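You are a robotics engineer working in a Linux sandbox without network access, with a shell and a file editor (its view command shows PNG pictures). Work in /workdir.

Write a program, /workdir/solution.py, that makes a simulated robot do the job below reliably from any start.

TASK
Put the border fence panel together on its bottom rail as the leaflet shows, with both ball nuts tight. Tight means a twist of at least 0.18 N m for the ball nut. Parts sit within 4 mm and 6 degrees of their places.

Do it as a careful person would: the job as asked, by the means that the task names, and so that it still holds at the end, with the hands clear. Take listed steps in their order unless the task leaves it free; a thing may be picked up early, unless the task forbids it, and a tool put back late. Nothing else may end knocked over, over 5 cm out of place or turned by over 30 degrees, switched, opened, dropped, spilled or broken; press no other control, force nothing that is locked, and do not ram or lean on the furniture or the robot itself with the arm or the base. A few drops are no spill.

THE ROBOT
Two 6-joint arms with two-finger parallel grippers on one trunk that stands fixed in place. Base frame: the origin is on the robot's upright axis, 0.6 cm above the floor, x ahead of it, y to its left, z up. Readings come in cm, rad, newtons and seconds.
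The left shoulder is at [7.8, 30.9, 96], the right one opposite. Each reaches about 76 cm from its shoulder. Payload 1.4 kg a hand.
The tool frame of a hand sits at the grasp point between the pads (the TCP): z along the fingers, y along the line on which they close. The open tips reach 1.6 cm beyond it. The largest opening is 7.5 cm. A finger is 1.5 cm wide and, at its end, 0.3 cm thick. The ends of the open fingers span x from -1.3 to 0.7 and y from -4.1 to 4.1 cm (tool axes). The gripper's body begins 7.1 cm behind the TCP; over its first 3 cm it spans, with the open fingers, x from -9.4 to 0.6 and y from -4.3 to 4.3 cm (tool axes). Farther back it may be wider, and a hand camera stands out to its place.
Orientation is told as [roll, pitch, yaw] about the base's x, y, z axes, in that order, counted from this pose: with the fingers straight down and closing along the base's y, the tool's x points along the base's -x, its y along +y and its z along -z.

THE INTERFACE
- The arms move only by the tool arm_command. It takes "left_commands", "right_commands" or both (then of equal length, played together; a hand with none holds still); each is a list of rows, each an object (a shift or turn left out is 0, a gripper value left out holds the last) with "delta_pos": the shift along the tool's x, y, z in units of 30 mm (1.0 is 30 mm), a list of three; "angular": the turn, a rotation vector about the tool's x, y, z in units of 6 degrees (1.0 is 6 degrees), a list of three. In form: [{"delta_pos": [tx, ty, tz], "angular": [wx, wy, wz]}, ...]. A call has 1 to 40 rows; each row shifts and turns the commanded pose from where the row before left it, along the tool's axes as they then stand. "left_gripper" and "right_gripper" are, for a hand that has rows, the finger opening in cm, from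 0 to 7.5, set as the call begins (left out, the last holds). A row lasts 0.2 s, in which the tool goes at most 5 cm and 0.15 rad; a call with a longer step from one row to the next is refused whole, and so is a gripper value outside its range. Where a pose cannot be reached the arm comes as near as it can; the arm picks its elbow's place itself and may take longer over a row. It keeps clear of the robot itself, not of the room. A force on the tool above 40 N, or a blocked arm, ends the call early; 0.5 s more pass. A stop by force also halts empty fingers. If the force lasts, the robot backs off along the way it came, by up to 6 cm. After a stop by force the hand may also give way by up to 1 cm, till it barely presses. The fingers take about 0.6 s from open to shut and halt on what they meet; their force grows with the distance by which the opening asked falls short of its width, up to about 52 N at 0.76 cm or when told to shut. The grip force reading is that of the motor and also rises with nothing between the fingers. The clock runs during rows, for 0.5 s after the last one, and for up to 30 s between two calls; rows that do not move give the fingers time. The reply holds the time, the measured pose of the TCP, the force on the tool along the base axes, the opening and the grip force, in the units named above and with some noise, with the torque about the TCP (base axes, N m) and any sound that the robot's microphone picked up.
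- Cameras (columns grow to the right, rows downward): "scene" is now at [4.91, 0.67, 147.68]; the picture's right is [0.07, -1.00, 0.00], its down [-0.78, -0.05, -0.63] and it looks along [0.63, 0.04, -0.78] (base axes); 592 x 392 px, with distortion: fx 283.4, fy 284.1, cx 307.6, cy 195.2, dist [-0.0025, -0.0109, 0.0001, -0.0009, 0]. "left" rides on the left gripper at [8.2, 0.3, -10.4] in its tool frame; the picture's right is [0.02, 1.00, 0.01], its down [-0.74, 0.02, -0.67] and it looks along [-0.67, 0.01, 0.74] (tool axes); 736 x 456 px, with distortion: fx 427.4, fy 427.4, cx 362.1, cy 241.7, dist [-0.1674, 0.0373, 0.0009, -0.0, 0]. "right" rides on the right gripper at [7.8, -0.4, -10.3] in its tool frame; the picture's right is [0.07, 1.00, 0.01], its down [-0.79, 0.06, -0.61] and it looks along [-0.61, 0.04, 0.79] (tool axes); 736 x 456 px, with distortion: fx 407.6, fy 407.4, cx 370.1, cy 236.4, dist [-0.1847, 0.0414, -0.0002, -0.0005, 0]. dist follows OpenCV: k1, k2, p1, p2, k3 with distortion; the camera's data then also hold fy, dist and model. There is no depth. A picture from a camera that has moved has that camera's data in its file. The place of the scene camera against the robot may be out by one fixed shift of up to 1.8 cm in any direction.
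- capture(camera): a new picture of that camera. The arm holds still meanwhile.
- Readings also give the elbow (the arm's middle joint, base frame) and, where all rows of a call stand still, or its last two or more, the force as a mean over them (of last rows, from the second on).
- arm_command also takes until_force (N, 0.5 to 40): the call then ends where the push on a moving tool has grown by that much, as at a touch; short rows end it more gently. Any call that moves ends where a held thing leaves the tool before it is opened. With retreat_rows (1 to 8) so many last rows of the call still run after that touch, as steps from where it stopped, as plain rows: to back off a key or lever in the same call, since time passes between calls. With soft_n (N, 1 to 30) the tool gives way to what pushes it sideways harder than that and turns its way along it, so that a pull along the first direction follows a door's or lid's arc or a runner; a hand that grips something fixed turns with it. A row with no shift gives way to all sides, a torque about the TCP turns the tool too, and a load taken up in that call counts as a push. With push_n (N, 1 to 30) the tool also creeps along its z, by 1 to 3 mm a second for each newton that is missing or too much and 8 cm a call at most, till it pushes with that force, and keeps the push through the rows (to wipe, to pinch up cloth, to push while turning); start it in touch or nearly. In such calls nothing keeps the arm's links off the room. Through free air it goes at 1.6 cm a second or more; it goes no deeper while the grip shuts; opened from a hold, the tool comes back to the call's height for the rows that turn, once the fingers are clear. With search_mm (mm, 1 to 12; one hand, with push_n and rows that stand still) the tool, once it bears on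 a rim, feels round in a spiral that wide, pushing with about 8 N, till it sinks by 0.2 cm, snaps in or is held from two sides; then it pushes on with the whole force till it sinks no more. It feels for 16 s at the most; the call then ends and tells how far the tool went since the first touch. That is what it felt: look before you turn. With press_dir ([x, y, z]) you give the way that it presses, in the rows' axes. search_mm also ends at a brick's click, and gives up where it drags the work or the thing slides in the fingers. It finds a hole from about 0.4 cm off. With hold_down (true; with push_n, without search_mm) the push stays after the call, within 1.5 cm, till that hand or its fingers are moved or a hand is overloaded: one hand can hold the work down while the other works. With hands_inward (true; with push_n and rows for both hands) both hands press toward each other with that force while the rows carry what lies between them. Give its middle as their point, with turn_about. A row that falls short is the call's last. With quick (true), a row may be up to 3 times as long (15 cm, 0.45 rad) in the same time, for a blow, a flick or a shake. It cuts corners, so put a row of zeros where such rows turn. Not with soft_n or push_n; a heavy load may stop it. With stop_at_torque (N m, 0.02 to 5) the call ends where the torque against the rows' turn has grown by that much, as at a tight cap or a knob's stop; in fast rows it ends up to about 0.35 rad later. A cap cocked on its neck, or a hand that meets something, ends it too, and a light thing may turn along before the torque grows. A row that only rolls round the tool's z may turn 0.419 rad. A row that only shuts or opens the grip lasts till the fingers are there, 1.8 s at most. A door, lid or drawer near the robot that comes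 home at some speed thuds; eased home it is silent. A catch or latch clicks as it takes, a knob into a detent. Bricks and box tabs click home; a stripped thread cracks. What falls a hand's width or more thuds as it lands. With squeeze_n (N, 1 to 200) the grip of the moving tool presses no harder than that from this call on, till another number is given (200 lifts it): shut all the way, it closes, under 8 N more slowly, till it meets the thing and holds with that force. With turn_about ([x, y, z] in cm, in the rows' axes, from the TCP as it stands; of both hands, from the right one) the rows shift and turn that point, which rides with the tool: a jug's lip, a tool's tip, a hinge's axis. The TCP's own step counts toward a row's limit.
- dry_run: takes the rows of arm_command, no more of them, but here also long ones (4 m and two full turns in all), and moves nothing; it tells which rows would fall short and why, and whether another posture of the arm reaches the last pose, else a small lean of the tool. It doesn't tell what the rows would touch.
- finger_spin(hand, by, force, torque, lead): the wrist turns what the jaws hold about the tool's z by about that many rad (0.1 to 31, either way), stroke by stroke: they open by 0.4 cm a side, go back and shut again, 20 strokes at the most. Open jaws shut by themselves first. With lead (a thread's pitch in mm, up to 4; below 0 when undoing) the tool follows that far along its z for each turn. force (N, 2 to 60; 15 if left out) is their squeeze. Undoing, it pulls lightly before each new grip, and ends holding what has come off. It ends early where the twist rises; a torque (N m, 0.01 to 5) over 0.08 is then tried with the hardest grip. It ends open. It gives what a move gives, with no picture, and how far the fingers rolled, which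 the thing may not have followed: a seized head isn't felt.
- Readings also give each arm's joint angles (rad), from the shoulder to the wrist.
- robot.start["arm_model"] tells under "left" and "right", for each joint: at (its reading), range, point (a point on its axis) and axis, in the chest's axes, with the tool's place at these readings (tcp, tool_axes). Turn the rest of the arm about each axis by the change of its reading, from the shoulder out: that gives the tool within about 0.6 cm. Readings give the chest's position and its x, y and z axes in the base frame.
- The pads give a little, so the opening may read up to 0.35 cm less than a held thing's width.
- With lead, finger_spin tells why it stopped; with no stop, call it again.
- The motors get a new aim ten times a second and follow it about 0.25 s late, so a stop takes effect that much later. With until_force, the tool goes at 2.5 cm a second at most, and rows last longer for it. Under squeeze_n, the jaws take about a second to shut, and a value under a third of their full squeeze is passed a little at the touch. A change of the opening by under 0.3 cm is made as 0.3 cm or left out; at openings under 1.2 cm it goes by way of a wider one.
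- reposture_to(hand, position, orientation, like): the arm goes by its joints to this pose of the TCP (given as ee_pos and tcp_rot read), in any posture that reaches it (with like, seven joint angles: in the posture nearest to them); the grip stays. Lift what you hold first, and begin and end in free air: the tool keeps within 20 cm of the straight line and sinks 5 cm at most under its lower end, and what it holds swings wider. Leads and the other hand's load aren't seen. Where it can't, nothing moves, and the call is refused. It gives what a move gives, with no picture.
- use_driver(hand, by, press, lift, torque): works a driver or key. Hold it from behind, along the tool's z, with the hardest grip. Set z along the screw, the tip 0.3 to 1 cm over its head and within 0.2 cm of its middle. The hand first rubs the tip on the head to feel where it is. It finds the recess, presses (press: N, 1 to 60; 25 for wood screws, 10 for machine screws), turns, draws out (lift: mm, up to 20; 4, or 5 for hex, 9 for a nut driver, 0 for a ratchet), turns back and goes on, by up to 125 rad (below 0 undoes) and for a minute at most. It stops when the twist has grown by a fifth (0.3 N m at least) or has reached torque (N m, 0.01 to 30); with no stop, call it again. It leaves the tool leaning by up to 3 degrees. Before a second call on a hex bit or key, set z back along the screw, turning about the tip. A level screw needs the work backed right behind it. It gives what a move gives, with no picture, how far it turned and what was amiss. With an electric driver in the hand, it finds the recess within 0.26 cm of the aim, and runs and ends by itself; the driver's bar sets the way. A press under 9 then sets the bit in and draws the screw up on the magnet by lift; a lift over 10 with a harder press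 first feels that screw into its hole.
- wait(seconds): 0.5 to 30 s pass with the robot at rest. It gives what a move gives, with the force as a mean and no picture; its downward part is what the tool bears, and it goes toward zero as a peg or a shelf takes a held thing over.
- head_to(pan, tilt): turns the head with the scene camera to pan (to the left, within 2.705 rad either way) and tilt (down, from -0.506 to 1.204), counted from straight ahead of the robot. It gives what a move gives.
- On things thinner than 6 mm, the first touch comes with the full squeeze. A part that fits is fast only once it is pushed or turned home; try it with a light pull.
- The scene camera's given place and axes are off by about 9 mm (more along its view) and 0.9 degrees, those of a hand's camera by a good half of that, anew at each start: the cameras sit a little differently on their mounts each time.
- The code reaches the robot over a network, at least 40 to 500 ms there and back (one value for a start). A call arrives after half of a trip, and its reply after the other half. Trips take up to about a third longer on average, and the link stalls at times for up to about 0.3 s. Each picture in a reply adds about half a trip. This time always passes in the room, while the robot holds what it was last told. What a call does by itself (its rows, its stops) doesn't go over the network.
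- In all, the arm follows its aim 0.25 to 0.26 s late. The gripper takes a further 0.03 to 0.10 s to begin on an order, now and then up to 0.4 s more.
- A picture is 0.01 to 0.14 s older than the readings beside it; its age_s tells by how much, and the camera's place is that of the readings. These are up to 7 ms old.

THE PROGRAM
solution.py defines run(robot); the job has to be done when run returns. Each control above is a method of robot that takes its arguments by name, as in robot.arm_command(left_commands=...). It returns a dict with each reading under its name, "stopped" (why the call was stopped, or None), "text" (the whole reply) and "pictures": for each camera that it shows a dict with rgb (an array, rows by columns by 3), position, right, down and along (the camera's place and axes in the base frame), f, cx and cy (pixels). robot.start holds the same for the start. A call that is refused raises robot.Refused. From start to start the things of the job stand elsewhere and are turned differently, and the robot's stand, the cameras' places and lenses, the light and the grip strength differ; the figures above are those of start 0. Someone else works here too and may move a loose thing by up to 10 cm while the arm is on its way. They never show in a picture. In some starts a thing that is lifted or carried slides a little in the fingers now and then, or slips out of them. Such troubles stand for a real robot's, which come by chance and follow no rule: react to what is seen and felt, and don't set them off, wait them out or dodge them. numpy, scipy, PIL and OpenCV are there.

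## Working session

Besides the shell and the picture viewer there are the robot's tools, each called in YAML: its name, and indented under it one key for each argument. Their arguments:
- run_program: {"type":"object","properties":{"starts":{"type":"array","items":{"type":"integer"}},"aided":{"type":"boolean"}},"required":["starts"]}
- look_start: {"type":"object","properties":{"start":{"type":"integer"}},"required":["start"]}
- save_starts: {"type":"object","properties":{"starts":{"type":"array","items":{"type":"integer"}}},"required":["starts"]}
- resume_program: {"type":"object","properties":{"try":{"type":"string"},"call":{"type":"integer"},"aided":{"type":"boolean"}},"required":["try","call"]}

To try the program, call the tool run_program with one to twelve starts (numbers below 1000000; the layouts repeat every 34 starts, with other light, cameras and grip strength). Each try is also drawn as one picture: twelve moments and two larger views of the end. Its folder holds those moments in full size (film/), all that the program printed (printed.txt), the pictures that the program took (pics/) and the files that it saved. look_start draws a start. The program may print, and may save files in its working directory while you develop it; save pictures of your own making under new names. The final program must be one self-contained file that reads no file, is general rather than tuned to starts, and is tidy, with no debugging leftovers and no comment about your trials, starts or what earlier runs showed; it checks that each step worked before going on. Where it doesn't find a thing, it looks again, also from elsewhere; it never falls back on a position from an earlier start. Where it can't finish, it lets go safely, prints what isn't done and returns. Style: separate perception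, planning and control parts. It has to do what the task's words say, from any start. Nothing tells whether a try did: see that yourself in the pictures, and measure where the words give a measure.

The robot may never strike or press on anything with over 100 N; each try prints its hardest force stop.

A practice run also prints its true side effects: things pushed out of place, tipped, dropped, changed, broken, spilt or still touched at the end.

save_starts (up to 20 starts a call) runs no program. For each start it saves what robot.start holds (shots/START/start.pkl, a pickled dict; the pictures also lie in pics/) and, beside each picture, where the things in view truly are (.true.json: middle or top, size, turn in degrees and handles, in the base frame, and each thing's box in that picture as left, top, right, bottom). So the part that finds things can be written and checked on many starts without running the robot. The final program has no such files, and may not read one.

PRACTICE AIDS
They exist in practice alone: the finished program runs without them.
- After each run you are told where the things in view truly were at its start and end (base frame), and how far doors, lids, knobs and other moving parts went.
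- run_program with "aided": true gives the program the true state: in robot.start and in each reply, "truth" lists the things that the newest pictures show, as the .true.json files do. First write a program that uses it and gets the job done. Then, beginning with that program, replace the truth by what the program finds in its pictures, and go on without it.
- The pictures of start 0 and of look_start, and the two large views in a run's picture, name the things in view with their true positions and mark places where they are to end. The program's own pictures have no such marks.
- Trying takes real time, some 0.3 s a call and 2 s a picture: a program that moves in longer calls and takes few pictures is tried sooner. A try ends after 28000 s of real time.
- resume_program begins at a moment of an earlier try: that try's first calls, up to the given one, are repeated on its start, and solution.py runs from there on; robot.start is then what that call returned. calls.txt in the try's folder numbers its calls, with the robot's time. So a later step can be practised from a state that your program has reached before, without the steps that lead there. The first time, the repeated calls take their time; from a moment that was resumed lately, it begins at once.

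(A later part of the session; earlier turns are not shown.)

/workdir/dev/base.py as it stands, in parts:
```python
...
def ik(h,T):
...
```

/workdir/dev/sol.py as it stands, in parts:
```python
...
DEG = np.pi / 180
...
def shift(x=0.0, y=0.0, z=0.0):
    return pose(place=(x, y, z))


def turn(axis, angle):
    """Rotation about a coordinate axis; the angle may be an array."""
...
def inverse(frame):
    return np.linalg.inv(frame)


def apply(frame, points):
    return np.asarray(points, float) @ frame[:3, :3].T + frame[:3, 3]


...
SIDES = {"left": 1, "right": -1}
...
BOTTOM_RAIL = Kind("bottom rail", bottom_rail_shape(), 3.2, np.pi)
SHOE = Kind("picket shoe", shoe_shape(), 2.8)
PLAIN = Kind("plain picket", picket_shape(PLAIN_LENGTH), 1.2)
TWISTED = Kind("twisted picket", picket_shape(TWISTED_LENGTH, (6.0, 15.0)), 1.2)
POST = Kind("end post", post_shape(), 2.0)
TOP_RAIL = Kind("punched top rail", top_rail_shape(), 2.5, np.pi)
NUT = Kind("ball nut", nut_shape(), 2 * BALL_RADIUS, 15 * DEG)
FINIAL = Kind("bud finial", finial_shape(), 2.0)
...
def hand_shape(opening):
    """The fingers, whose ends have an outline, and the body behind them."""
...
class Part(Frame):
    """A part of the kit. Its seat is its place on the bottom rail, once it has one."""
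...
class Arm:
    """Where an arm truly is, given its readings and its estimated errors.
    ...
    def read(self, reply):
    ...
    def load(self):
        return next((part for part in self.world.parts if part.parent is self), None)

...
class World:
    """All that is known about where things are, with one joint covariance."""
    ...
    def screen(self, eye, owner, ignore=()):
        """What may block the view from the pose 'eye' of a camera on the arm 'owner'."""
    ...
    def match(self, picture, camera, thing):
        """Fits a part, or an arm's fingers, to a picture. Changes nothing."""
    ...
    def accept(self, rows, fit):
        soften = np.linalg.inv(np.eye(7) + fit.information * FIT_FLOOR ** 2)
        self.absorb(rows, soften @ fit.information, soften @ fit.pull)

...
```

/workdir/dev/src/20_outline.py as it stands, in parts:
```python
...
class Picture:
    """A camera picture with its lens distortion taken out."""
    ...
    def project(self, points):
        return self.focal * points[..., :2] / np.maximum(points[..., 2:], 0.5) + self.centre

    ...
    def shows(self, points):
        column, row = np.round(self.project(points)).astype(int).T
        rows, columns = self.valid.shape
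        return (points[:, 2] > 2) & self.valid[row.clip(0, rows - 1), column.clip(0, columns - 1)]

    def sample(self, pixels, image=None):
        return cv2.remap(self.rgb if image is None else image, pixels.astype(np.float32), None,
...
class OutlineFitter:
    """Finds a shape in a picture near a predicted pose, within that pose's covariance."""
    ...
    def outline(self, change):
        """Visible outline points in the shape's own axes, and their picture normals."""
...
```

```bash
cd /workdir && cat dev/src/30_belief.py; cat dev/build.py; cat dev/t1.py
```

```text
# =============================================================================
# Perception: one Kalman filter over the arms, the cameras and the parts
# =============================================================================

JITTER = 0.0015
FIT_FLOOR = np.array([0.012, 0.012, 0.012, 0.001, 0.001, 0.001, 0.002])


class Frame:
    """An uncertain pose, in the world or riding on another frame."""

    def __init__(self, world, local, spread, parent=None):
        self.world, self.local, self.parent = world, local, parent
        self.slot = world.allot(self, spread)

    @property
    def pose(self):
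        return self.local if self.parent is None else self.parent.pose @ self.local

    def sensitivity(self):
        """This frame's twist for a unit error of each unknown of the filter."""
        if self.parent is None:
            rows = np.zeros((6, len(self.world.covariance)))
        else:
            rows = adjoint(inverse(self.local)) @ self.parent.sensitivity()
        rows[:, self.slot] += np.eye(6)
        return rows

    def correct(self, change):
        self.local = self.local @ from_twist(change)

    def loosen(self, spread, about=None):
        """Admits an unseen move, given as spreads in the axes of the world pose 'about'."""
        carry = np.eye(6) if about is None else adjoint(inverse(self.pose) @ about)
        self.world.covariance[self.slot, self.slot] += (carry * np.square(spread)) @ carry.T

    def reset(self, place, spread, about=None):
        self.local = place if self.parent is None else inverse(self.parent.pose) @ place
        self.world.covariance[self.slot, :] = self.world.covariance[:, self.slot] = 0
        self.loosen(spread, about)

    def ride_on(self, parent):
        place, rows = self.pose, self.sensitivity()
        self.parent, self.local = parent, place
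        if parent is not None:
            self.local = inverse(parent.pose) @ place
            rows -= adjoint(inverse(self.local)) @ parent.sensitivity()
        change = np.eye(len(self.world.covariance))
        change[self.slot] = rows
        self.world.covariance = change @ self.world.covariance @ change.T


class Part(Frame):
    """A part of the kit. Its seat is its place on the bottom rail, once it has one."""

    def __init__(self, world, kind, place, spread):
        super().__init__(world, place, spread)
        self.kind, self.seat = kind, None
        world.parts.append(self)

    @property
    def centre(self):
        return self.point(*self.kind.shape.centre)

    def point(self, x=0.0, y=0.0, z=0.0):
        return apply(self.pose, self.world.size * np.array([x, y, z]))


class Arm:
    """Where an arm truly is, given its readings and its estimated errors.

    Each joint is off by a constant, by sag under gravity, by flex under the
    motor's effort, by backlash, and by a little jitter that is new at each move.
    """

    def __init__(self, world, name, reply, shot):
        self.world, self.name = world, name
        self.nominal_foot = shift(6, 30 * SIDES[name], 96)
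        self.foot = Frame(world, self.nominal_foot, np.zeros(6))
        self.foot.loosen([1.2, 0.8, 0.6, 0.012, 0.015, 0.005], shift(40, 15 * SIDES[name], 78))
        self.errors = np.array([[0] * 6, [0, 0, 0, 0.008, 0.008, 0], [-0.06] * 6, [-0.002] * 6, [0] * 6], float)
        self.slot = world.allot(self, np.ravel([
            [0.01, 0.01, 0.012, 0.045, 0.03, 0.035], [0, 0.001, 0.002, 0.014, 0.014, 0.014],
            [0.06] * 6, [0.002] * 6, [JITTER] * 6]))
        self.command = None
        self.read(reply)
        axes = Rotation.from_matrix(np.array([shot["right"], shot["down"], shot["along"]]).T).as_matrix()
        mount = inverse(self.nominal_foot @ forward(self.joints)) @ pose(axes, shot["position"])
        self.camera = Frame(world, mount, [0.45, 0.45, 0.55, 0.005, 0.005, 0.005], self)

    def read(self, reply):
        axes = Rotation.from_euler("xyz", reply[f"{self.name}_tcp_rot"]).as_matrix()
        tool = inverse(self.nominal_foot) @ pose(axes, reply[f"{self.name}_ee_pos"]) @ FINGERS_DOWN
        side, raw = SIDES[self.name], reply[f"{self.name}_joint angles"]
        joints = np.array([-side * raw[0], raw[1], raw[3] - QUARTER, raw[4], side * (raw[5] - QUARTER), -side * raw[6]])
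        finer = solve_joints(tool)
        if np.abs(finer - joints).max() < 0.005:
            joints = finer
        if self.command is None:
            self.command = joints
        else:
            self._renew_jitter(np.abs(joints - self.joints))
        self.joints = joints
        self.opening = reply[f"{self.name}_finger_gap"]
        self.force = np.array(reply.get(f"{self.name}_mean force", reply[f"{self.name}_ft_force"]))
        self.moment = np.array(reply[f"{self.name}_moment"])

    def _renew_jitter(self, travel):
        kept = np.exp(-np.maximum(travel - 0.001, 0) / 0.08)
        slot = np.arange(self.slot.stop - 6, self.slot.stop)
        covariance = self.world.covariance
        covariance[slot, :] *= kept[:, None]
        covariance[:, slot] *= kept
        covariance[slot, slot] += (1 - kept ** 2) * JITTER ** 2
        self.errors[4] *= kept

    @staticmethod
    def _error_terms(joints, effort):
        sag, ones = gravity_torques(joints), np.ones_like(joints)
        return np.stack([ones, sag, effort * ones, np.tanh(effort / 0.004 - sag / 0.05), ones], axis=-2)

    def deviation(self, joints, effort=0.0):
        return (self._error_terms(joints, effort) * self.errors).sum(axis=-2)

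    def links(self, joints, effort=0.0):
        return self.foot.pose @ link_frames(joints + self.deviation(joints, effort))

    @property
    def effort(self):
        return np.clip(self.command - self.joints, -0.08, 0.08)

    @property
    def pose(self):
        return self.links(self.joints, self.effort)[6]

    @property
    def load(self):
        return next((part for part in self.world.parts if part.parent is self), None)

    def solve(self, tool):
        """The joint readings at which the tool truly has this pose."""
        true = solve_joints(inverse(self.foot.pose) @ tool)
        return true - self.deviation(true)

    def sensitivity(self):
        links = self.links(self.joints, self.effort)
        rows = adjoint(inverse(links[6]) @ self.foot.pose) @ self.foot.sensitivity()
        twists = joint_twists(links, links[6])
        rows[:, self.slot] = np.hstack([twists * term for term in self._error_terms(self.joints, self.effort)])
        return rows

    def correct(self, change):
        self.errors += change.reshape(self.errors.shape)

    def spheres(self, joints, opening, cargo=None):
        """Centres and radii of spheres that cover the arm, and a cargo given in tool axes."""
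        hand = hand_spheres(opening, self.camera.local)
        if cargo is not None:
            hand = np.r_[hand, cargo]
        links = self.links(joints)
        frames = links[..., LINK_SPHERES[:, 0].astype(int), :3, :]
        on_links = np.einsum("...kij,kj->...ki", frames[..., :3], LINK_SPHERES[:, 1:4]) + frames[..., 3]
        on_hand = hand[:, :3] @ np.swapaxes(links[..., 6, :3, :3], -1, -2) + links[..., 6, None, :3, 3]
        return np.concatenate([on_links, on_hand], axis=-2), np.r_[LINK_SPHERES[:, 4], hand[:, 3]]


class KitSize:
    """The factor by which all parts differ from their nominal size."""

    def __init__(self, world):
        self.value = 1.0
        self.slot = world.allot(self, [0.04])

    def correct(self, change):
        self.value *= np.exp(change[0])


class World:
    """All that is known about where things are, with one joint covariance."""

    def __init__(self):
        self.covariance = np.zeros((0, 0))
        self.members, self.parts, self.fixtures = [], [], []
        self.arms, self.head, self.rail = {}, None, None
        self.kit = KitSize(self)

    @property
    def size(self):
        return self.kit.value

    @property
    def bench(self):
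        return self.rail.pose[2, 3]

    def allot(self, member, spread):
        start = len(self.covariance)
        self.covariance = np.pad(self.covariance, (0, len(spread)))
        self.covariance[start:, start:] = np.diag(np.square(spread))
        self.members.append(member)
        return slice(start, start + len(spread))

    def other(self, arm):
        return next(each for each in self.arms.values() if each is not arm)

    def of_kind(self, *kinds):
        return [part for part in self.parts if part.kind in kinds]

    def on_rail(self, x, z):
        return self.rail.pose @ shift(x * self.size, 0, z * self.size)

    def absorb(self, rows, information, pull):
        """Kalman update by evidence, in information form, on rows @ error."""
        cross = self.covariance @ rows.T
        gain = cross @ np.linalg.inv(np.eye(len(rows)) + information @ rows @ cross)
        self.covariance -= gain @ information @ cross.T
        self.covariance = (self.covariance + self.covariance.T) / 2
        change = gain @ pull
        for member in self.members:
            member.correct(change[member.slot])

    def constrain(self, rows, misses, spreads):
        weights = np.diag(1 / np.square(spreads))
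        self.absorb(np.atleast_2d(rows), weights, weights @ misses)

    @staticmethod
    def relative_rows(frame, reference):
        """The twist of a frame against a reference frame, for each unknown of the filter."""
        return frame.sensitivity() - adjoint(inverse(frame.pose) @ reference.pose) @ reference.sensitivity()

    def doubt(self, frame, reference, point):
        """Covariance, in world axes, of a point riding on a frame, against a reference frame."""
        rows = (adjoint(shift(*-point) @ frame.pose) @ self.relative_rows(frame, reference))[:3]
        return rows @ self.covariance @ rows.T

    def screen(self, eye, owner, ignore=()):
        """What may block the view from the pose 'eye' of a camera on the arm 'owner'."""
        to_eye = inverse(eye)
        solids = [(to_eye @ part.pose, part.kind.shape.slabs * self.size, 0.06)
                  for part in self.parts if part not in ignore]
        solids += [(to_eye @ each.pose, each.shape.slabs, 0.1) for each in self.fixtures if each.opaque]
        spheres = [np.zeros((0, 4))]
        for arm in self.arms.values():
            hand = inverse(arm.camera.local) if arm is owner else to_eye @ arm.pose
            if arm not in ignore:
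                solids.append((hand, hand_shape(arm.opening).slabs, 0.1 if arm is owner else 0.3))
            if arm is not owner:
                centres, radii = arm.spheres(arm.joints, arm.opening)
                spheres.append(np.c_[apply(to_eye, centres), radii + 0.3][radii > 0.78])
        return Screen(solids, np.vstack(spheres))

    def match(self, picture, camera, thing):
        """Fits a part, or an arm's fingers, to a picture. Changes nothing."""
        is_part = isinstance(thing, Part)
        rows = np.r_[self.relative_rows(thing, camera), np.zeros((1, len(self.covariance)))]
        rows[6, self.kit.slot] = is_part
        shape, size = (thing.kind.shape, self.size) if is_part else (hand_shape(thing.opening), 1.0)
        covariance = rows @ self.covariance @ rows.T + np.diag(FIT_FLOOR ** 2)
        screen = self.screen(camera.pose, camera.parent, [thing])
        return rows, OutlineFitter(picture, shape, inverse(camera.pose) @ thing.pose, size, covariance, screen).fit()

    def accept(self, rows, fit):
        soften = np.linalg.inv(np.eye(7) + fit.information * FIT_FLOOR ** 2)
        self.absorb(rows, soften @ fit.information, soften @ fit.pull)

    def measure(self, picture, camera, thing, support=0.55):
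        """Updates the filter by a sighting. True if seen, False if missing, None if out of view."""
        rows, fit = self.match(picture, camera, thing)
        if fit is None:
            return None
        if fit.merit < support:
            return False
        self.accept(rows, fit)
        return True
import glob,sys,os
src=''.join(open(f).read() for f in sorted(glob.glob('/workdir/dev/src/*.py')))
open('/workdir/dev/sol.py','w').write(src)
if len(sys.argv)>1:
    if sys.argv[1]=='final': open('/workdir/solution.py','w').write(src)
    else: open('/workdir/solution.py','w').write(src+'\n'+open('/workdir/dev/hooks.py').read()+'\n'+open('/workdir/dev/'+sys.argv[1]).read())
# offline test of the filter on the recorded calibration runs
import sys,pickle,time
from sol import *
import base
np.set_printoptions(precision=3,suppress=True,linewidth=170)
run,st=sys.argv[1:3]
d=pickle.load(open(f'../runs/{run}/data.pkl','rb'));s=pickle.load(open(f'../shots/{st}/start.pkl','rb'))
import json
tr=json.load(open(f'../shots/{st}/pics/000_scene.true.json'))['things']
w=World()
for h in SIDES: w.arms[h]=Arm(w,h,s,s['pictures'][h])
K={k.name:k for k in(BOTTOM_RAIL,SHOE,PLAIN,TWISTED,POST,TOP_RAIL,NUT,FINIAL)}
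for t in tr:
    T=shift(*t['centre'][:2],t['foot_top_z'][0])@turn(Z,t['yaw']*DEG)
    p=Part(w,K[t['name']],T,[.05,.05,.05,.001,.001,.01] if t['name']=='bottom rail' else [.5,.5,.3,.01,.01,.1]);p.T0=T
w.rail=w.parts[0]
for i,p in enumerate(d['pics']):
    if p['cam']=='scene':continue
    for h,a in w.arms.items(): a.read(p['r']);a.command=a.joints
    a=w.arms[p['cam']];a.command=base.ik(p['cam'],p['cmd']);pic=Picture(p);t=time.time();o=[]
    for th in ([a] if i%4==0 else [])+w.parts:
        rows,f=w.match(pic,a.camera,th)
        if f:
            o.append('%s %.2f/%.0f'%(getattr(getattr(th,'kind',0),'name','hand').replace('picket ','')[:2],f.support,f.surprise))
            if f.merit>.55:w.accept(rows,f)
    print(i,'%.1fs %.3f'%(time.time()-t,w.size),' '.join(o))
for p in w.parts: print(p.kind.name,to_twist(inverse(p.T0)@p.pose))
for a in w.arms.values():print(a.errors,to_twist(inverse(a.nominal_foot)@a.foot.pose))
```

View /workdir/start0/pics/000_scene.png

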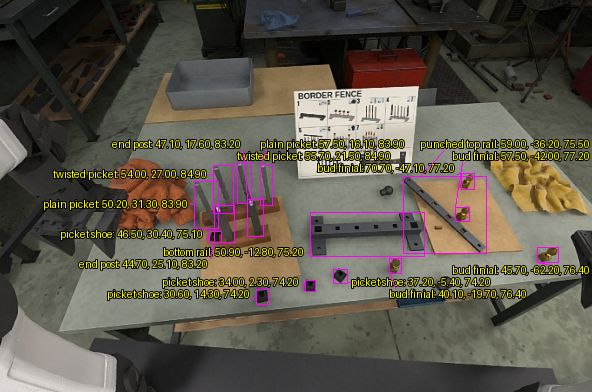

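```bash
cd /workdir && cat dev/base.py dev/sheet.py dev/crop.py dev/x; cat tmp/tr.py; ls shots/0 shots/0/pics runs/006_start0 | head -40
```

```text
import numpy as np, cv2, pickle, time, math
from scipy.spatial.transform import Rotation as Rot
np.set_printoptions(precision=3,suppress=True,linewidth=170)
def rv(v): return cv2.Rodrigues(np.asarray(v,float))[0]
def lg(R): return Rot.from_matrix(R).as_rotvec()
def Rx(a): return rv([a,0,0])
def Ry(a): return rv([0,a,0])
def Rz(a): return rv([0,0,a])
def pose(R=np.eye(3),p=(0,0,0)):
    T=np.eye(4);T[:3,:3]=R;T[:3,3]=p;return T
def inv(T): return pose(T[:3,:3].T,-T[:3,:3].T@T[:3,3])
DOWN=np.diag([-1.,1,-1])
rad=np.radians
def tool(p,yaw=0,tilt=0,roll=0): return pose(Rz(rad(yaw))@Ry(-rad(tilt))@DOWN@Rz(rad(roll)),p)
SIDE={'left':1,'right':-1}
R0=np.array([[0,0,1.],[0,1,0],[-1,0,0]])
# canonical joints: yaw(+z), shoulder, elbow(-pi/2), pitch, side(+z), roll(+x)
def canon(h,q):
    s=SIDE[h];return np.array([-s*q[0],q[1],q[3]-np.pi/2,q[4],s*(q[5]-np.pi/2),-s*q[6]])
LO=np.array([-2.58,-1.536,-1.536,-1.536,-1.536,-2.059]);HI=np.array([2.58,2.059,1.483,1.536,1.536,2.059])
def frames(h,q):
    F=[pose(Rz(q[0]),(6,30*SIDE[h],96))]
    for R,p in((Ry(q[1]),(2,0,0)),(Ry(q[2]),(0,0,26.4)),(Ry(q[3]),(24.5,0,6)),(Rz(q[4]),(7.4,0,0)),(Rx(q[5]),(0,0,0)),(R0,(16.63,0,-4.4))):
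        F.append(F[-1]@pose(R,p))
    return F
def fk(h,q): return frames(h,q)[-1]
L1=26.4;L2=math.hypot(24.5,6);B=math.atan2(6,24.5)
def ik(h,T):
    R=T[:3,:3];W=T[:3,3]-4.4*R[:,0]-16.63*R[:,2]-np.array([6,30*SIDE[h],96])
    q0=math.atan2(W[1],W[0]);z=Rz(-q0)@R[:,2]
    q4=math.asin(np.clip(z[1],-1,1));th=math.atan2(-z[2],z[0])
    r=math.hypot(W[0],W[1])-2-7.4*math.cos(th);hh=W[2]+7.4*math.sin(th);d=math.hypot(r,hh)
    if d>L1+L2: return None
    q1=np.pi/2-math.atan2(hh,r)-math.acos((L1*L1+d*d-L2*L2)/(2*L1*d))
    q2=np.pi/2+B-math.acos((L1*L1+L2*L2-d*d)/(2*L1*L2))
    M=(Rz(q0)@Ry(th)@Rz(q4)).T@R@R0.T
    return np.array([q0,q1,q2,th-q1-q2,q4,math.atan2(M[2,1],M[1,1])])
def ok(h,T,m=0.03):
    q=ik(h,T);return q is not None and (q>LO+m).all() and (q<HI-m).all()
def read_pose(r,h): return pose(Rot.from_euler('xyz',r[h+'_tcp_rot']).as_matrix()@DOWN,r[h+'_ee_pos'])
def cam_pose(p):
    U,_,V=np.linalg.svd(np.array([p['right'],p['down'],p['along']]).T);return pose(U@V,p['position'])
def interp(A,B,s): return pose(A[:3,:3]@rv(s*lg(A[:3,:3].T@B[:3,:3])),A[:3,3]*(1-s)+B[:3,3]*s)
class Bot:
    def __init__(s,robot):
        s.robot=robot;s.r=robot.start;s.log=[]
        if 'left_ee_pos' not in s.r: s.r=robot.wait(seconds=.5)
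        s.cmd={h:read_pose(s.r,h) for h in SIDE};s.pics=[];s.cam={}
        for h in SIDE:
            p=robot.start['pictures'].get(h) or robot.capture(camera=h)['pictures'][h]
            s.cam[h]=inv(s.T(h))@cam_pose(p)
    def T(s,h): return read_pose(s.r,h)
    def q(s,h): return canon(h,s.r[h+'_joint angles'])
    def play(s,h,Ts,grip=None,**kw):
        for i in range(0,len(Ts),40):
            rows=[];A=s.cmd[h];A0=A
            for T in Ts[i:i+40]:
                D=inv(A)@T;rows.append({'delta_pos':list(D[:3,3]/3),'angular':list(lg(D[:3,:3])/rad(6))});A=T
            a={h+'_commands':rows,**kw}
            if grip is not None:a[h+'_gripper']=grip
            r0=s.r
            s.r=s.robot.arm_command(**a);s.cmd[h]=A
            s.log.append(dict(h=h,cmd0=A0,cmd=A,r0={k:v for k,v in r0.items() if k!='pictures'},r=s.r,kw=kw))
            if s.r['stopped'] or 'out of reach' in s.r['text']:
                print('!!',s.r['stopped'],s.r['text'].split('head pan')[1]);s.cmd[h]=s.T(h);break
        return s.r
    def line(s,h,T,v=3,w=.14,still=0,**kw):
        A=s.cmd[h];n=int(max(np.linalg.norm(T[:3,3]-A[:3,3])/v,np.linalg.norm(lg(A[:3,:3].T@T[:3,:3]))/w))+1
        return s.play(h,[interp(A,T,(i+1)/n) for i in range(n)]+[T]*still,**kw)
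    def joint(s,h,T,**kw):
        a=ik(h,s.cmd[h]);b=ik(h,T);n=2
        while 1:
            Ts=[fk(h,a+(b-a)*i/n) for i in range(n+1)]
            D=[inv(x)@y for x,y in zip(Ts,Ts[1:])]
            if all(np.linalg.norm(d[:3,3])<4.5 and np.linalg.norm(lg(d[:3,:3]))<.145 for d in D):break
            n+=1
        return s.play(h,Ts[1:],**kw)
    def snap(s,c,tag=''):
        r=s.robot.capture(camera=c);p=dict(r['pictures'][c]);p.update(cam=c,tag=tag,r={k:v for k,v in s.r.items() if k!='pictures'},truth=r.get('truth'),cmd=s.cmd.get(c),nlog=len(s.log))
        cv2.imwrite(f'p{len(s.pics):03d}.png',p['rgb'][:,:,::-1]);s.pics.append(p);return p
    def save(s): pickle.dump(dict(log=s.log,pics=s.pics),open('data.pkl','wb'))
def view(b,h,P,yaw,tilt,d,up=14,side=0,roll=0):
    T=tool((0,0,0),yaw,tilt,roll);C=T@b.cam[h];ray=C[:3,:3]@np.array([np.tan(rad(side)),-np.tan(rad(up)),1]);ray/=np.linalg.norm(ray)
    T[:3,3]=np.array(P)-d*ray-C[:3,3];return T
import sys,cv2,numpy as np,glob
# sheet.py dir cols width idx...
d=sys.argv[1];cols=int(sys.argv[2]);w=int(sys.argv[3]);idx=[]
for a in sys.argv[4:]:
    if '-' in a: x,y=a.split('-');idx+=range(int(x),int(y)+1)
    else: idx.append(int(a))
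ims=[]
for i in idx:
    f=glob.glob(f'{d}/p{i:03d}*.*')
    if not f: continue
    im=cv2.resize(cv2.imread(f[0]),(w,int(w*456/736)),interpolation=cv2.INTER_AREA if w<736 else cv2.INTER_CUBIC);cv2.putText(im,f[0].split('/')[-1][1:-4],(3,14),0,.5,(0,255,255),1);ims.append(im)
while len(ims)%cols: ims.append(ims[0]*0)
cv2.imwrite('/workdir/tmp/a.png',np.vstack([np.hstack(ims[i:i+cols]) for i in range(0,len(ims),cols)]))
import sys,cv2,numpy as np,glob
# crop.py dir cols size gamma idx:x:y:half ...
d=sys.argv[1];cols=int(sys.argv[2]);w=int(sys.argv[3]);g=float(sys.argv[4]);ims=[]
for a in sys.argv[5:]:
    i,x,y,r=map(int,a.split(':'))
    im=cv2.imread(glob.glob(f'{d}/p{i:03d}*.*')[0])
    s=w/2/r
    im=cv2.warpAffine(im,np.float32([[s,0,w/2-s*x],[0,s,w/2-s*y]]),(w,w),flags=cv2.INTER_CUBIC)
    im=(255*(im/255.)**g).astype(np.uint8);cv2.putText(im,a,(3,14),0,.5,(0,255,255),1);ims.append(im)
while len(ims)%cols: ims.append(ims[0]*0)
cv2.imwrite('/workdir/tmp/a.png',np.vstack([np.hstack(ims[i:i+cols]) for i in range(0,len(ims),cols)]))
#!/bin/bash
d=/workdir/tmp/srv; rm -f $d/out.txt; cat > $d/cmd.tmp; mv $d/cmd.tmp $d/cmd.py
for i in $(seq ${1:-2800}); do [ -f $d/out.txt ] && break; sleep .2; done; cat $d/out.txt
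import json,glob,sys
for s in range(int(sys.argv[1]),int(sys.argv[2])):
    seen={}
    for f in glob.glob(f'shots/{s}/pics/*.true.json'):
        for t in json.load(open(f))['things']:
            seen[(t['name'],tuple(t.get('centre',t.get('top'))))]=t
    print('start',s)
    for k in sorted(seen):
        t=seen[k]
        print('  ',t['name'],t['centre'],t['size'],t['yaw'],t['tilt'],t['foot_top_z'], {a:b for a,b in t.items() if a not in('name','centre','size','yaw','tilt','foot_top_z','box')} or '')
runs/006_start0:
cal.pkl
calls.txt
data.pkl
film
film.png
p000.png
p001.png
p002.png
p003.png
p004.png
p005.png
p006.png
p007.png
p008.png
p009.png
p010.png
p011.png
p012.png
p013.png
p014.png
p015.png
p016.png
p017.png
p018.png
p019.png
p020.png
p021.png
p022.png
p023.png
p024.png
p025.png
p026.png
p027.png
p028.png
p029.png
p030.png
p031.png
p032.png
p033.png
```

```bash
cd /workdir && python3 dev/sheet.py runs/006_start0 2 736 45-50 && python3 tmp/tr.py 0 1
```

```text
start 0
   bottom rail [50.9, -12.8, 75.2] [31.6, 12.8, 3.6] -84.0 0 [73.4, 76.9] 
   bud finial [40.1, -19.7, 76.4] [2.2, 2.2, 5.9] 176.0 0 [73.4, 79.3] 
   bud finial [45.7, -62.2, 76.4] [2.2, 2.2, 5.9] -165.0 0 [73.4, 79.3] 
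   bud finial [57.5, -42.0, 77.2] [2.2, 2.2, 5.9] -157.0 0 [74.3, 80.2] 
   bud finial [70.7, -47.1, 77.2] [2.2, 2.2, 5.9] 152.0 0 [74.3, 80.2] 
   end post [44.7, 25.1, 83.2] [2.0, 2.0, 17.8] -161.0 0 [74.3, 92.1] 
   end post [47.1, 17.6, 83.2] [2.0, 2.0, 17.8] -72.0 0 [74.3, 92.1] 
   picket shoe [30.6, 14.3, 74.2] [2.8, 2.8, 1.7] 107.0 0 [73.4, 75.1] 
   picket shoe [34.0, 2.3, 74.2] [2.8, 2.8, 1.7] 1.0 0 [73.4, 75.1] 
   picket shoe [37.2, -5.4, 74.2] [2.8, 2.8, 1.7] 144.0 0 [73.4, 75.1] 
   picket shoe [46.5, 30.4, 75.1] [2.8, 2.8, 1.7] -1.0 0 [74.3, 76.0] 
   plain picket [50.2, 31.3, 83.9] [1.2, 1.2, 19.3] 109.0 0 [74.3, 93.6] 
   plain picket [57.5, 16.1, 83.9] [1.2, 1.2, 19.3] 107.0 0 [74.3, 93.6] 
   punched top rail [59.0, -36.2, 75.5] [30.6, 2.5, 0.8] -143.0 4 [74.2, 76.8] 
   twisted picket [54.0, 27.0, 84.9] [1.6, 1.6, 21.2] 108.0 0 [74.3, 95.5] 
   twisted picket [55.7, 21.5, 84.9] [1.6, 1.6, 21.2] -78.0 0 [74.3, 95.5] 
```

View /workdir/tmp/a.png

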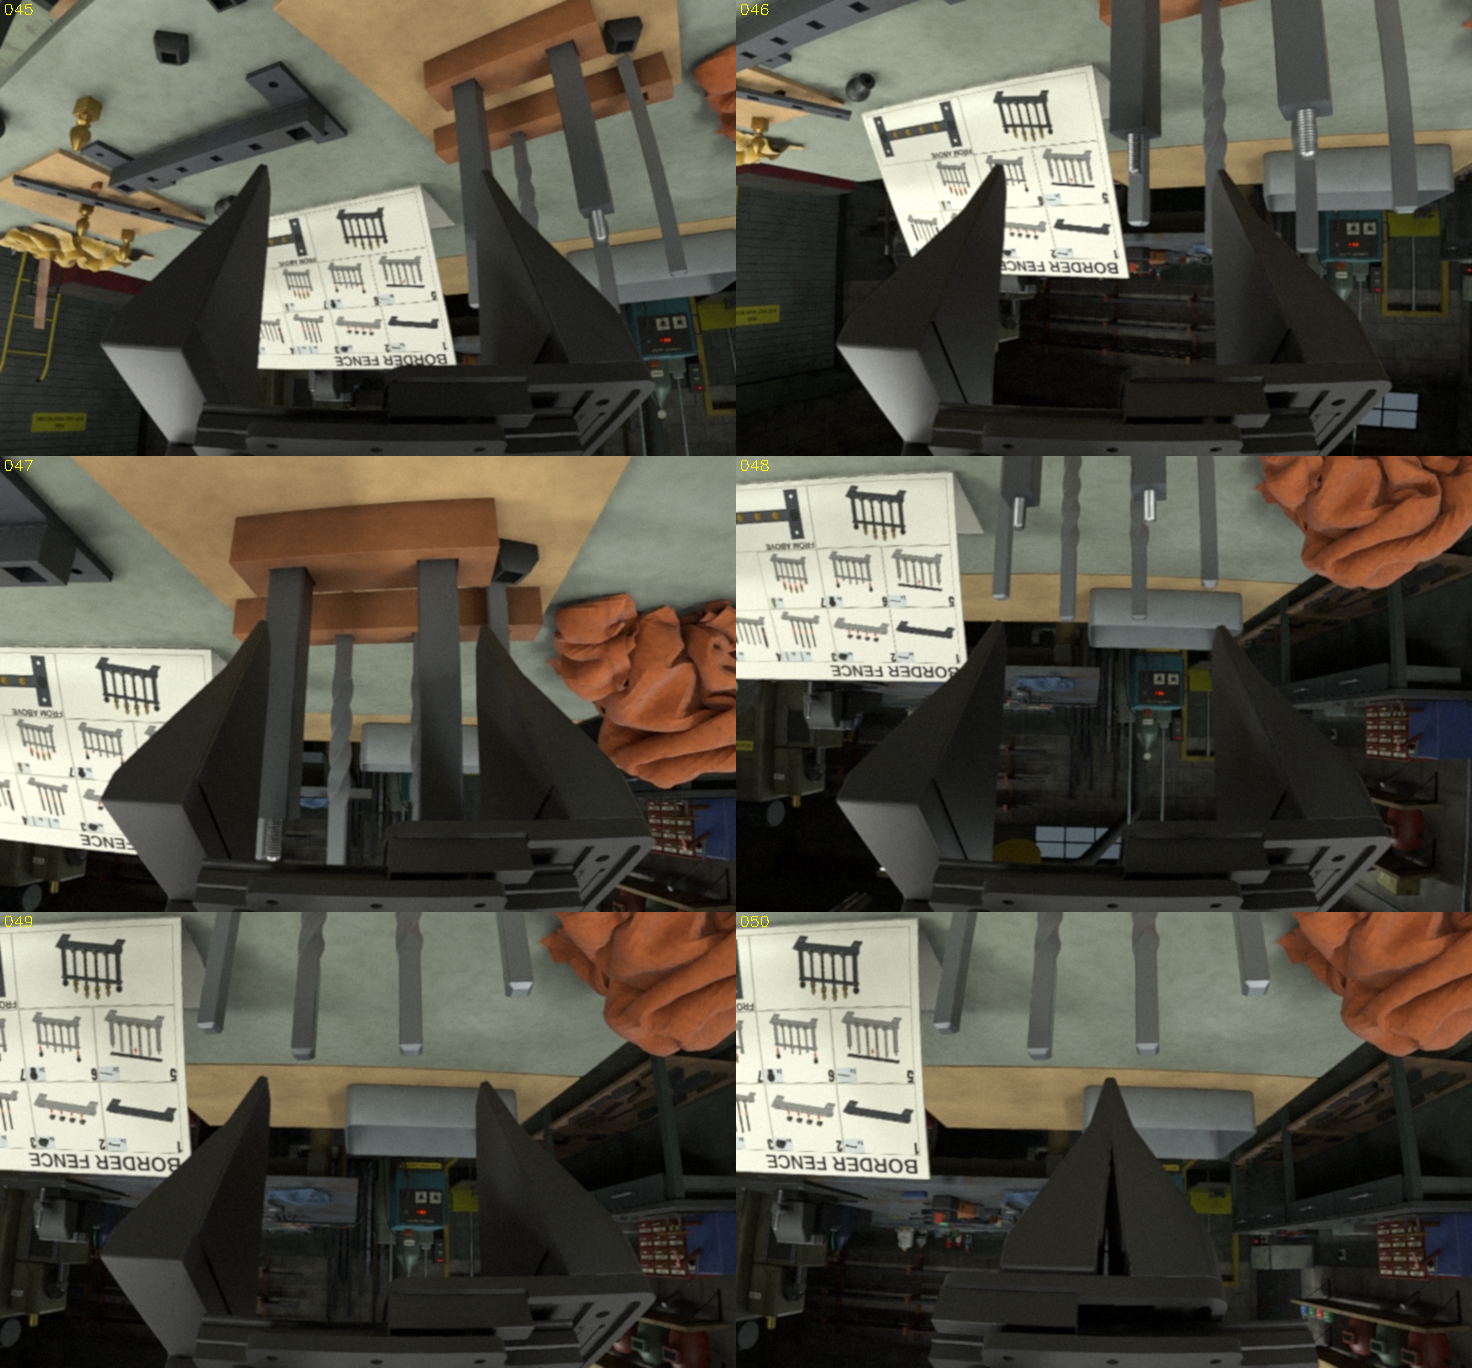

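```bash
cd /workdir/dev && python3 - <<'E'
import re
p='src/20_outline.py';s=open(p).read()
s=s.replace("""        rows, columns = self.valid.shape
        return (points[:, 2] > 2) & self.valid[row.clip(0, rows - 1), column.clip(0, columns - 1)]
""","""        rows, columns = self.valid.shape
        inside = (points[:, 2] > 2) & (row > 2) & (row < rows - 3) & (column > 2) & (column < columns - 3)
        return inside & self.valid[row * inside, column * inside]
""")
open(p,'w').write(s)
E
cat > draw.py <<'E'
# dev drawing helpers (exec'd or imported with the solution's names)
def overlay(world,picture,camera,things=None,zoom=1,gamma=.75,labels={}):
    im=(255*(picture.rgb[:,:,::-1]/255)**gamma).astype(np.uint8)
    im=cv2.resize(im,None,fx=zoom,fy=zoom,interpolation=cv2.INTER_CUBIC)
    eye=camera.pose
    if things is None: things=world.parts+[f for f in world.fixtures if f.opaque]+list(world.arms.values())
    for th in things:
        if isinstance(th,Arm): shape,size=hand_shape(th.opening),1
        elif hasattr(th,'kind'): shape,size=th.kind.shape,world.size
        else: shape,size=th.shape,1
        f=OutlineFitter(picture,shape,inverse(eye)@th.pose,size,np.eye(7),world.screen(eye,camera.parent,[th]))
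        pts,_=f.outline(np.zeros(7))
        px=(picture.project(apply(f.frame,pts*size))+.5)*zoom-.5
        lab=labels.get(th)
        col=(255,255,0) if lab is None else ((0,255,0) if lab[0] else (0,0,255))
        for u,v in px: im[int(round(v)),int(round(u))]=col
        if lab and len(px): cv2.putText(im,lab[1],(int(px[:,0].max())+3,int(px[:,1].mean())),0,.35,col,1)
    return im
E
cat > t2.py <<'E'
# replay a recorded run through the filter and keep the camera poses
import sys,pickle,time,json
from sol import *
import base
exec(open('draw.py').read())
run,st=sys.argv[1:3]
d=pickle.load(open(f'../runs/{run}/data.pkl','rb'));s=pickle.load(open(f'../shots/{st}/start.pkl','rb'))
tr=json.load(open(f'../shots/{st}/pics/000_scene.true.json'))['things']
w=World()
for h in SIDES: w.arms[h]=Arm(w,h,s,s['pictures'][h])
K={k.name:k for k in(BOTTOM_RAIL,SHOE,PLAIN,TWISTED,POST,TOP_RAIL,NUT,FINIAL)}
for t in tr:
    T=shift(*t['centre'][:2],t['foot_top_z'][0])@turn(Z,t['yaw']*DEG)
    p=Part(w,K[t['name']],T,[.04,.04,.04,.001,.001,.01]);p.T0=T
w.rail=w.parts[0];out={}
for i,p in enumerate(d['pics']):
    if p['cam']!='left':continue
    for h,a in w.arms.items(): a.read(p['r']);a.command=a.joints
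    a=w.arms[p['cam']];a.command=base.ik(p['cam'],p['cmd']);pic=Picture(p);lab={}
    for th in ([a] if i%4==0 else [])+w.parts:
        if getattr(th,'kind',0) in(POST,TOP_RAIL): continue
        rows,f=w.match(pic,a.camera,th)
        if f:
            lab[th]=(f.merit>.55,'%.2f/%.0f'%(f.support,f.surprise))
            if f.merit>.55:w.accept(rows,f)
    out[i]=a.camera.pose
    if i>=44: cv2.imwrite(f'../tmp/p{i:03d}.png',overlay(w,pic,a.camera,labels=lab,zoom=2))
pickle.dump((out,w.size,[(p.kind.name,p.pose) for p in w.parts]),open('../tmp/cams.pkl','wb'))
E
python3 build.py && python3 t2.py 006_start0 0 && cd .. && python3 dev/crop.py tmp 2 700 1 45:1250:370:350 46:1200:330:350 47:900:520:400 49:870:300:400
```

```text
(no output)
```

View /workdir/tmp/a.png

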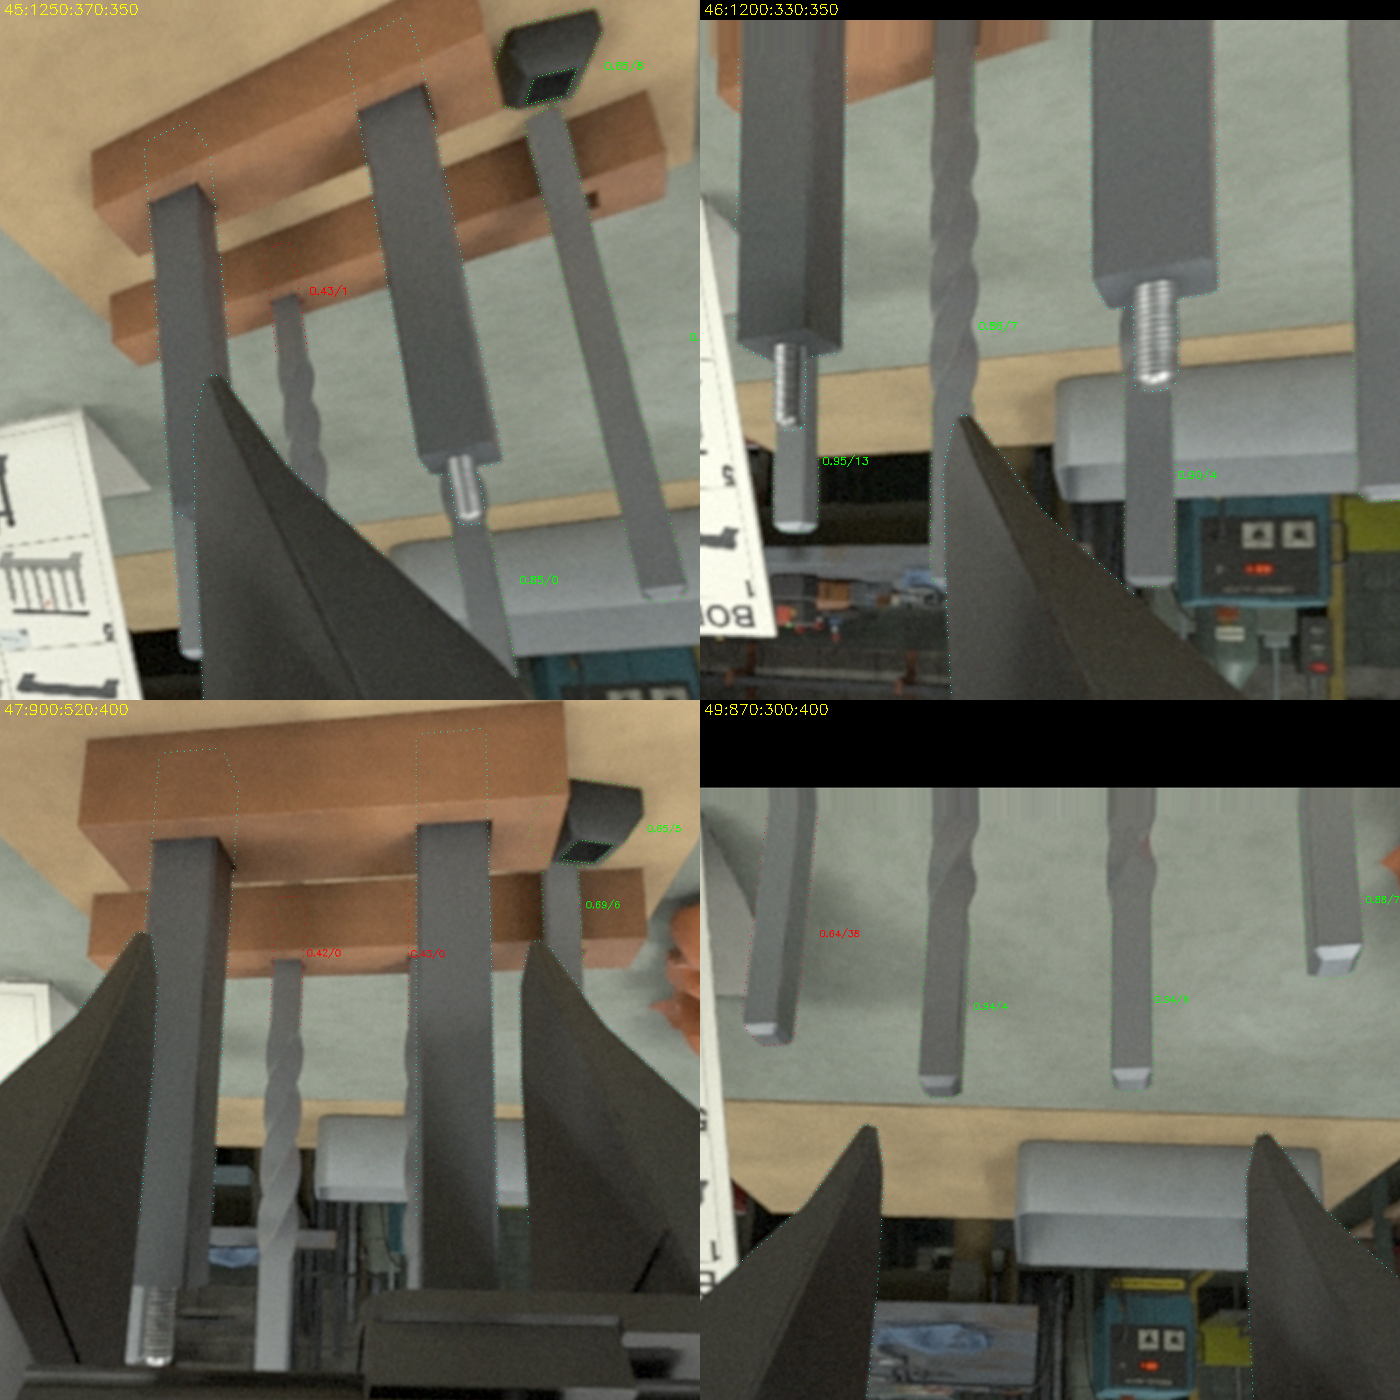

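```bash
cd /workdir/dev && cat > t3.py <<'E'
import pickle
from sol import *
from scipy.optimize import least_squares
np.set_printoptions(precision=3,suppress=True,linewidth=170)
cams,k,parts=pickle.load(open('../tmp/cams.pkl','rb'));d=pickle.load(open('../runs/006_start0/data.pkl','rb'))
pic=Picture(d['pics'][47])
def px(i,x,y):
    cx,cy,h={45:(1250,370,350),47:(900,520,400)}[i];s=350/h
    return ((np.array([(x-350)/s+cx,(y-350)/s+cy]))+.5)/2-.5
# corner signs: along(+ = right end/-y), across(+ = back), top
post=[(47,(1,-1,0),85,40),(47,(1,-1,1),80,122),(47,(1,1,1),124,184),(47,(-1,-1,1),569,92),(47,(-1,-1,0),565,2),(45,(1,-1,0),92,153),(45,(1,-1,1),95,205),(45,(1,1,1),140,254),(45,(-1,-1,1),488,47),(45,(-1,1,1),494,115)]
pk=[(47,(1,-1,0),92,195),(47,(1,-1,1),88,255),(47,(1,1,1),112,278),(47,(-1,-1,1),647,234),(47,(-1,-1,0),644,169),(47,(-1,1,1),617,262),(45,(1,-1,0),110,297),(45,(1,-1,1),113,342),(45,(1,1,1),141,364),(45,(-1,-1,0),648,90),(45,(-1,-1,1),667,151),(45,(-1,1,1),665,195)]
for obs,x0 in((post,[46,21,-1.25,6.5,2,3]),(pk,[55,24,-1.25,11,2,3])):
    def f(x):
        T=shift(x[0],x[1],74.3)@turn(Z,x[2])
        return np.concatenate([pic.project(apply(inverse(cams[i])@T,np.array(c)*x[3:]))-px(i,u,v) for i,c,u,v in obs])
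    r=least_squares(f,x0);print(r.x,r.x[2]/DEG,r.x[3:]/.988,np.abs(r.fun).max())
    T=shift(*r.x[:2],74.3)@turn(Z,r.x[2])
    for n,P in parts:
        if 'post' in n or n.endswith('picket'):print(n,(inverse(T)@P)[:3,3]/.988)
E
python3 t3.py
```

```text
[46.048 21.393 -1.278  6.89   1.933  2.828] -73.2152523466381 [6.974 1.956 2.862] 5.729102625135823
plain picket [-8.404  6.913  0.027]
twisted picket [-3.133  9.316 -0.001]
twisted picket [2.671 9.421 0.016]
plain picket [8.473 9.552 0.003]
end post [-3.986 -0.223  0.   ]
end post [ 3.983 -0.089  0.   ]
[55.079 24.321 -1.259 11.415  1.56   2.704] -72.13509056199472 [11.553  1.579  2.737] 5.420912406807702
plain picket [-8.255 -2.539  0.027]
twisted picket [-2.94  -0.236 -0.001]
twisted picket [ 2.865 -0.241  0.016]
plain picket [ 8.668 -0.219  0.003]
end post [-3.973 -9.757  0.   ]
end post [ 3.997 -9.774  0.   ]
```

```bash
cd /workdir && cat > tmp/tr2.py <<'E'
import json,glob,sys,numpy as np
for s in range(22):
    seen={}
    for f in glob.glob(f'shots/{s}/pics/*.true.json'):
        for t in json.load(open(f))['things']:
            seen[(t['name'],tuple(t.get('centre',t.get('top'))))]=t
    o=[]
    for k in sorted(seen):
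        t=seen[k];c=t['centre'];r=min(np.hypot(c[0]-6,c[1]-30),np.hypot(c[0]-6,c[1]+30))
        n={'bottom rail':'R','bud finial':'f','end post':'P','picket shoe':'s','plain picket':'p','twisted picket':'t','punched top rail':'T','ball nut':'n'}[t['name']]
        if n in 'RT': o.append('%s(%.0f,%.0f,%d)'%(n,c[0],c[1],t['yaw']))
        elif n in 'Ppt': o.append('%s(%.0f,%.0f)'%(n,c[0],c[1]))
        else: o.append('%s%.0f%s'%(n,r,'/%d'%t['tilt'] if t['tilt'] else ''))
    print(s,' '.join(o))
E
python3 tmp/tr2.py
```

```text
0 R(51,-13,-84) f36 f51 f53 f67 P(45,25) P(47,18) s29 s39 s40 s41 p(50,31) p(58,16) T(59,-36,-143) t(54,27) t(56,22)
1 R(42,4,-80) f27 f38 f36 f56 P(37,40) P(38,32) s20 s25 s34 s37 p(46,46) p(48,28) T(45,-24,-166) t(47,40) t(50,32)
2 R(49,-15,-120) f30 f43 f43 f42 P(64,8) P(68,15) s47 s53 s66 s68 p(70,-1) p(79,15) T(37,-35,-33) t(73,4) t(76,10)
3 n50/79 R(48,3,-67) f29 f33 f45 P(41,41) P(42,34) s30 s34 s38 s30 p(50,46) p(51,30) T(50,-20,7) t(50,41) t(50,35)
4 R(40,9,-66) f20 f31 f37 f61 P(32,43) P(33,36) s20 s26 s28 s45 p(40,49) p(42,32) T(39,-16,0) t(42,38) t(43,42)
5 R(40,-3,-98) f27 f32 f36 f50 P(45,24) P(47,32) s27 s47 s57 s60 p(53,17) p(58,34) T(40,-29,162) t(55,23) t(56,28)
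6 R(47,-0,-92) f36 f35 f45 f50 P(41,36) P(41,28) s37 s40 s45/21 s49 p(50,42) p(51,24) T(45,-24,-6) t(50,36) t(51,30)
7 R(46,-6,-90) f24 f32 f48 f48 P(44,31) P(44,23) s34 s47 s44 s67 p(50,36) p(53,19) T(43,-27,-12) t(50,26) t(53,30)
8 R(46,10,-80) f28 f37 f38 f49 P(35,47) P(36,38) s22 s28 s24 s60 p(45,52) p(46,34) T(44,-13,-169) t(45,46) t(46,40)
9 R(42,4,-89) f25 f36 f31 f42 P(34,41) P(36,33) s36 s31 s34 s54 p(42,48) p(47,31) T(47,-19,8) t(43,35) t(44,42)
10 R(48,2,-89) f39 f40 f55 f64 P(39,39) P(40,31) s29 s41 s41/29 s57 p(47,46) p(50,28) T(47,-21,19) t(48,40) t(49,34)
11 R(53,-0,-88) f25 f43 f52 f52 P(48,33) P(48,26) s34 s42 s47 s72 p(54,37) p(57,22) T(51,-28,177) t(55,27) t(57,33)
12 R(47,-11,-99) f30 f36 f36 f41/89 P(50,17) P(50,26) s34 s42 s40 s49 p(59,12) p(61,29) T(46,-35,155) t(59,18) t(60,23)
13 R(40,-2,-86) f21 f27 f33 f40 P(38,38) P(39,29) s18 s25/24 s23 s42 p(48,43) p(49,25) T(41,-26,-177) t(48,37) t(49,31)
14 R(54,6,-80) f42 f41 f43 f66 P(42,35) P(42,43) s20 s24 s40 s43 p(51,30) p(52,47) T(51,-17,-170) t(51,36) t(51,41)
15 R(46,3,-82) f33 f38 f43 f48 P(39,33) P(40,40) s18 s27 s31 s39 p(48,28) p(49,44) T(50,-21,167) t(46,33) t(48,39)
16 R(38,-3,-90) f31 f37 f36 f42 P(37,32) P(38,24) s25 s20 s37 s59 p(46,37) p(47,20) T(40,-28,9) t(47,31) t(47,26)
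17 R(41,30,-75) f17 f41 f48 f52 P(30,61) P(32,54) s51 s42 s46 s42 p(38,68) p(41,51) T(42,-2,164) t(39,62) t(40,57)
18 R(46,-10,-109) f26 f33 f45 f59 P(44,18) P(45,26) s39 s37 s38 s48 p(53,12) p(55,29) T(40,-34,-2) t(54,18) t(54,24)
19 R(48,18,-74) f29 f44 f52 f69 P(33,53) P(36,45) s27 s21 s49 s59 p(41,61) p(47,43) T(47,-7,-178) t(43,55) t(45,49)
20 R(49,10,-82) f44 f46 f48 f55 P(41,46) P(43,38) s21 s34 s31 s53 p(50,53) p(52,35) T(52,-13,5) t(49,46) t(53,42)
21 R(44,-14,-101) f28 f41 f48 f59 P(46,13) P(47,21) s34 s36 s44 s47 p(55,7) p(57,24) T(34,-38,168) t(55,12) t(56,18)
```

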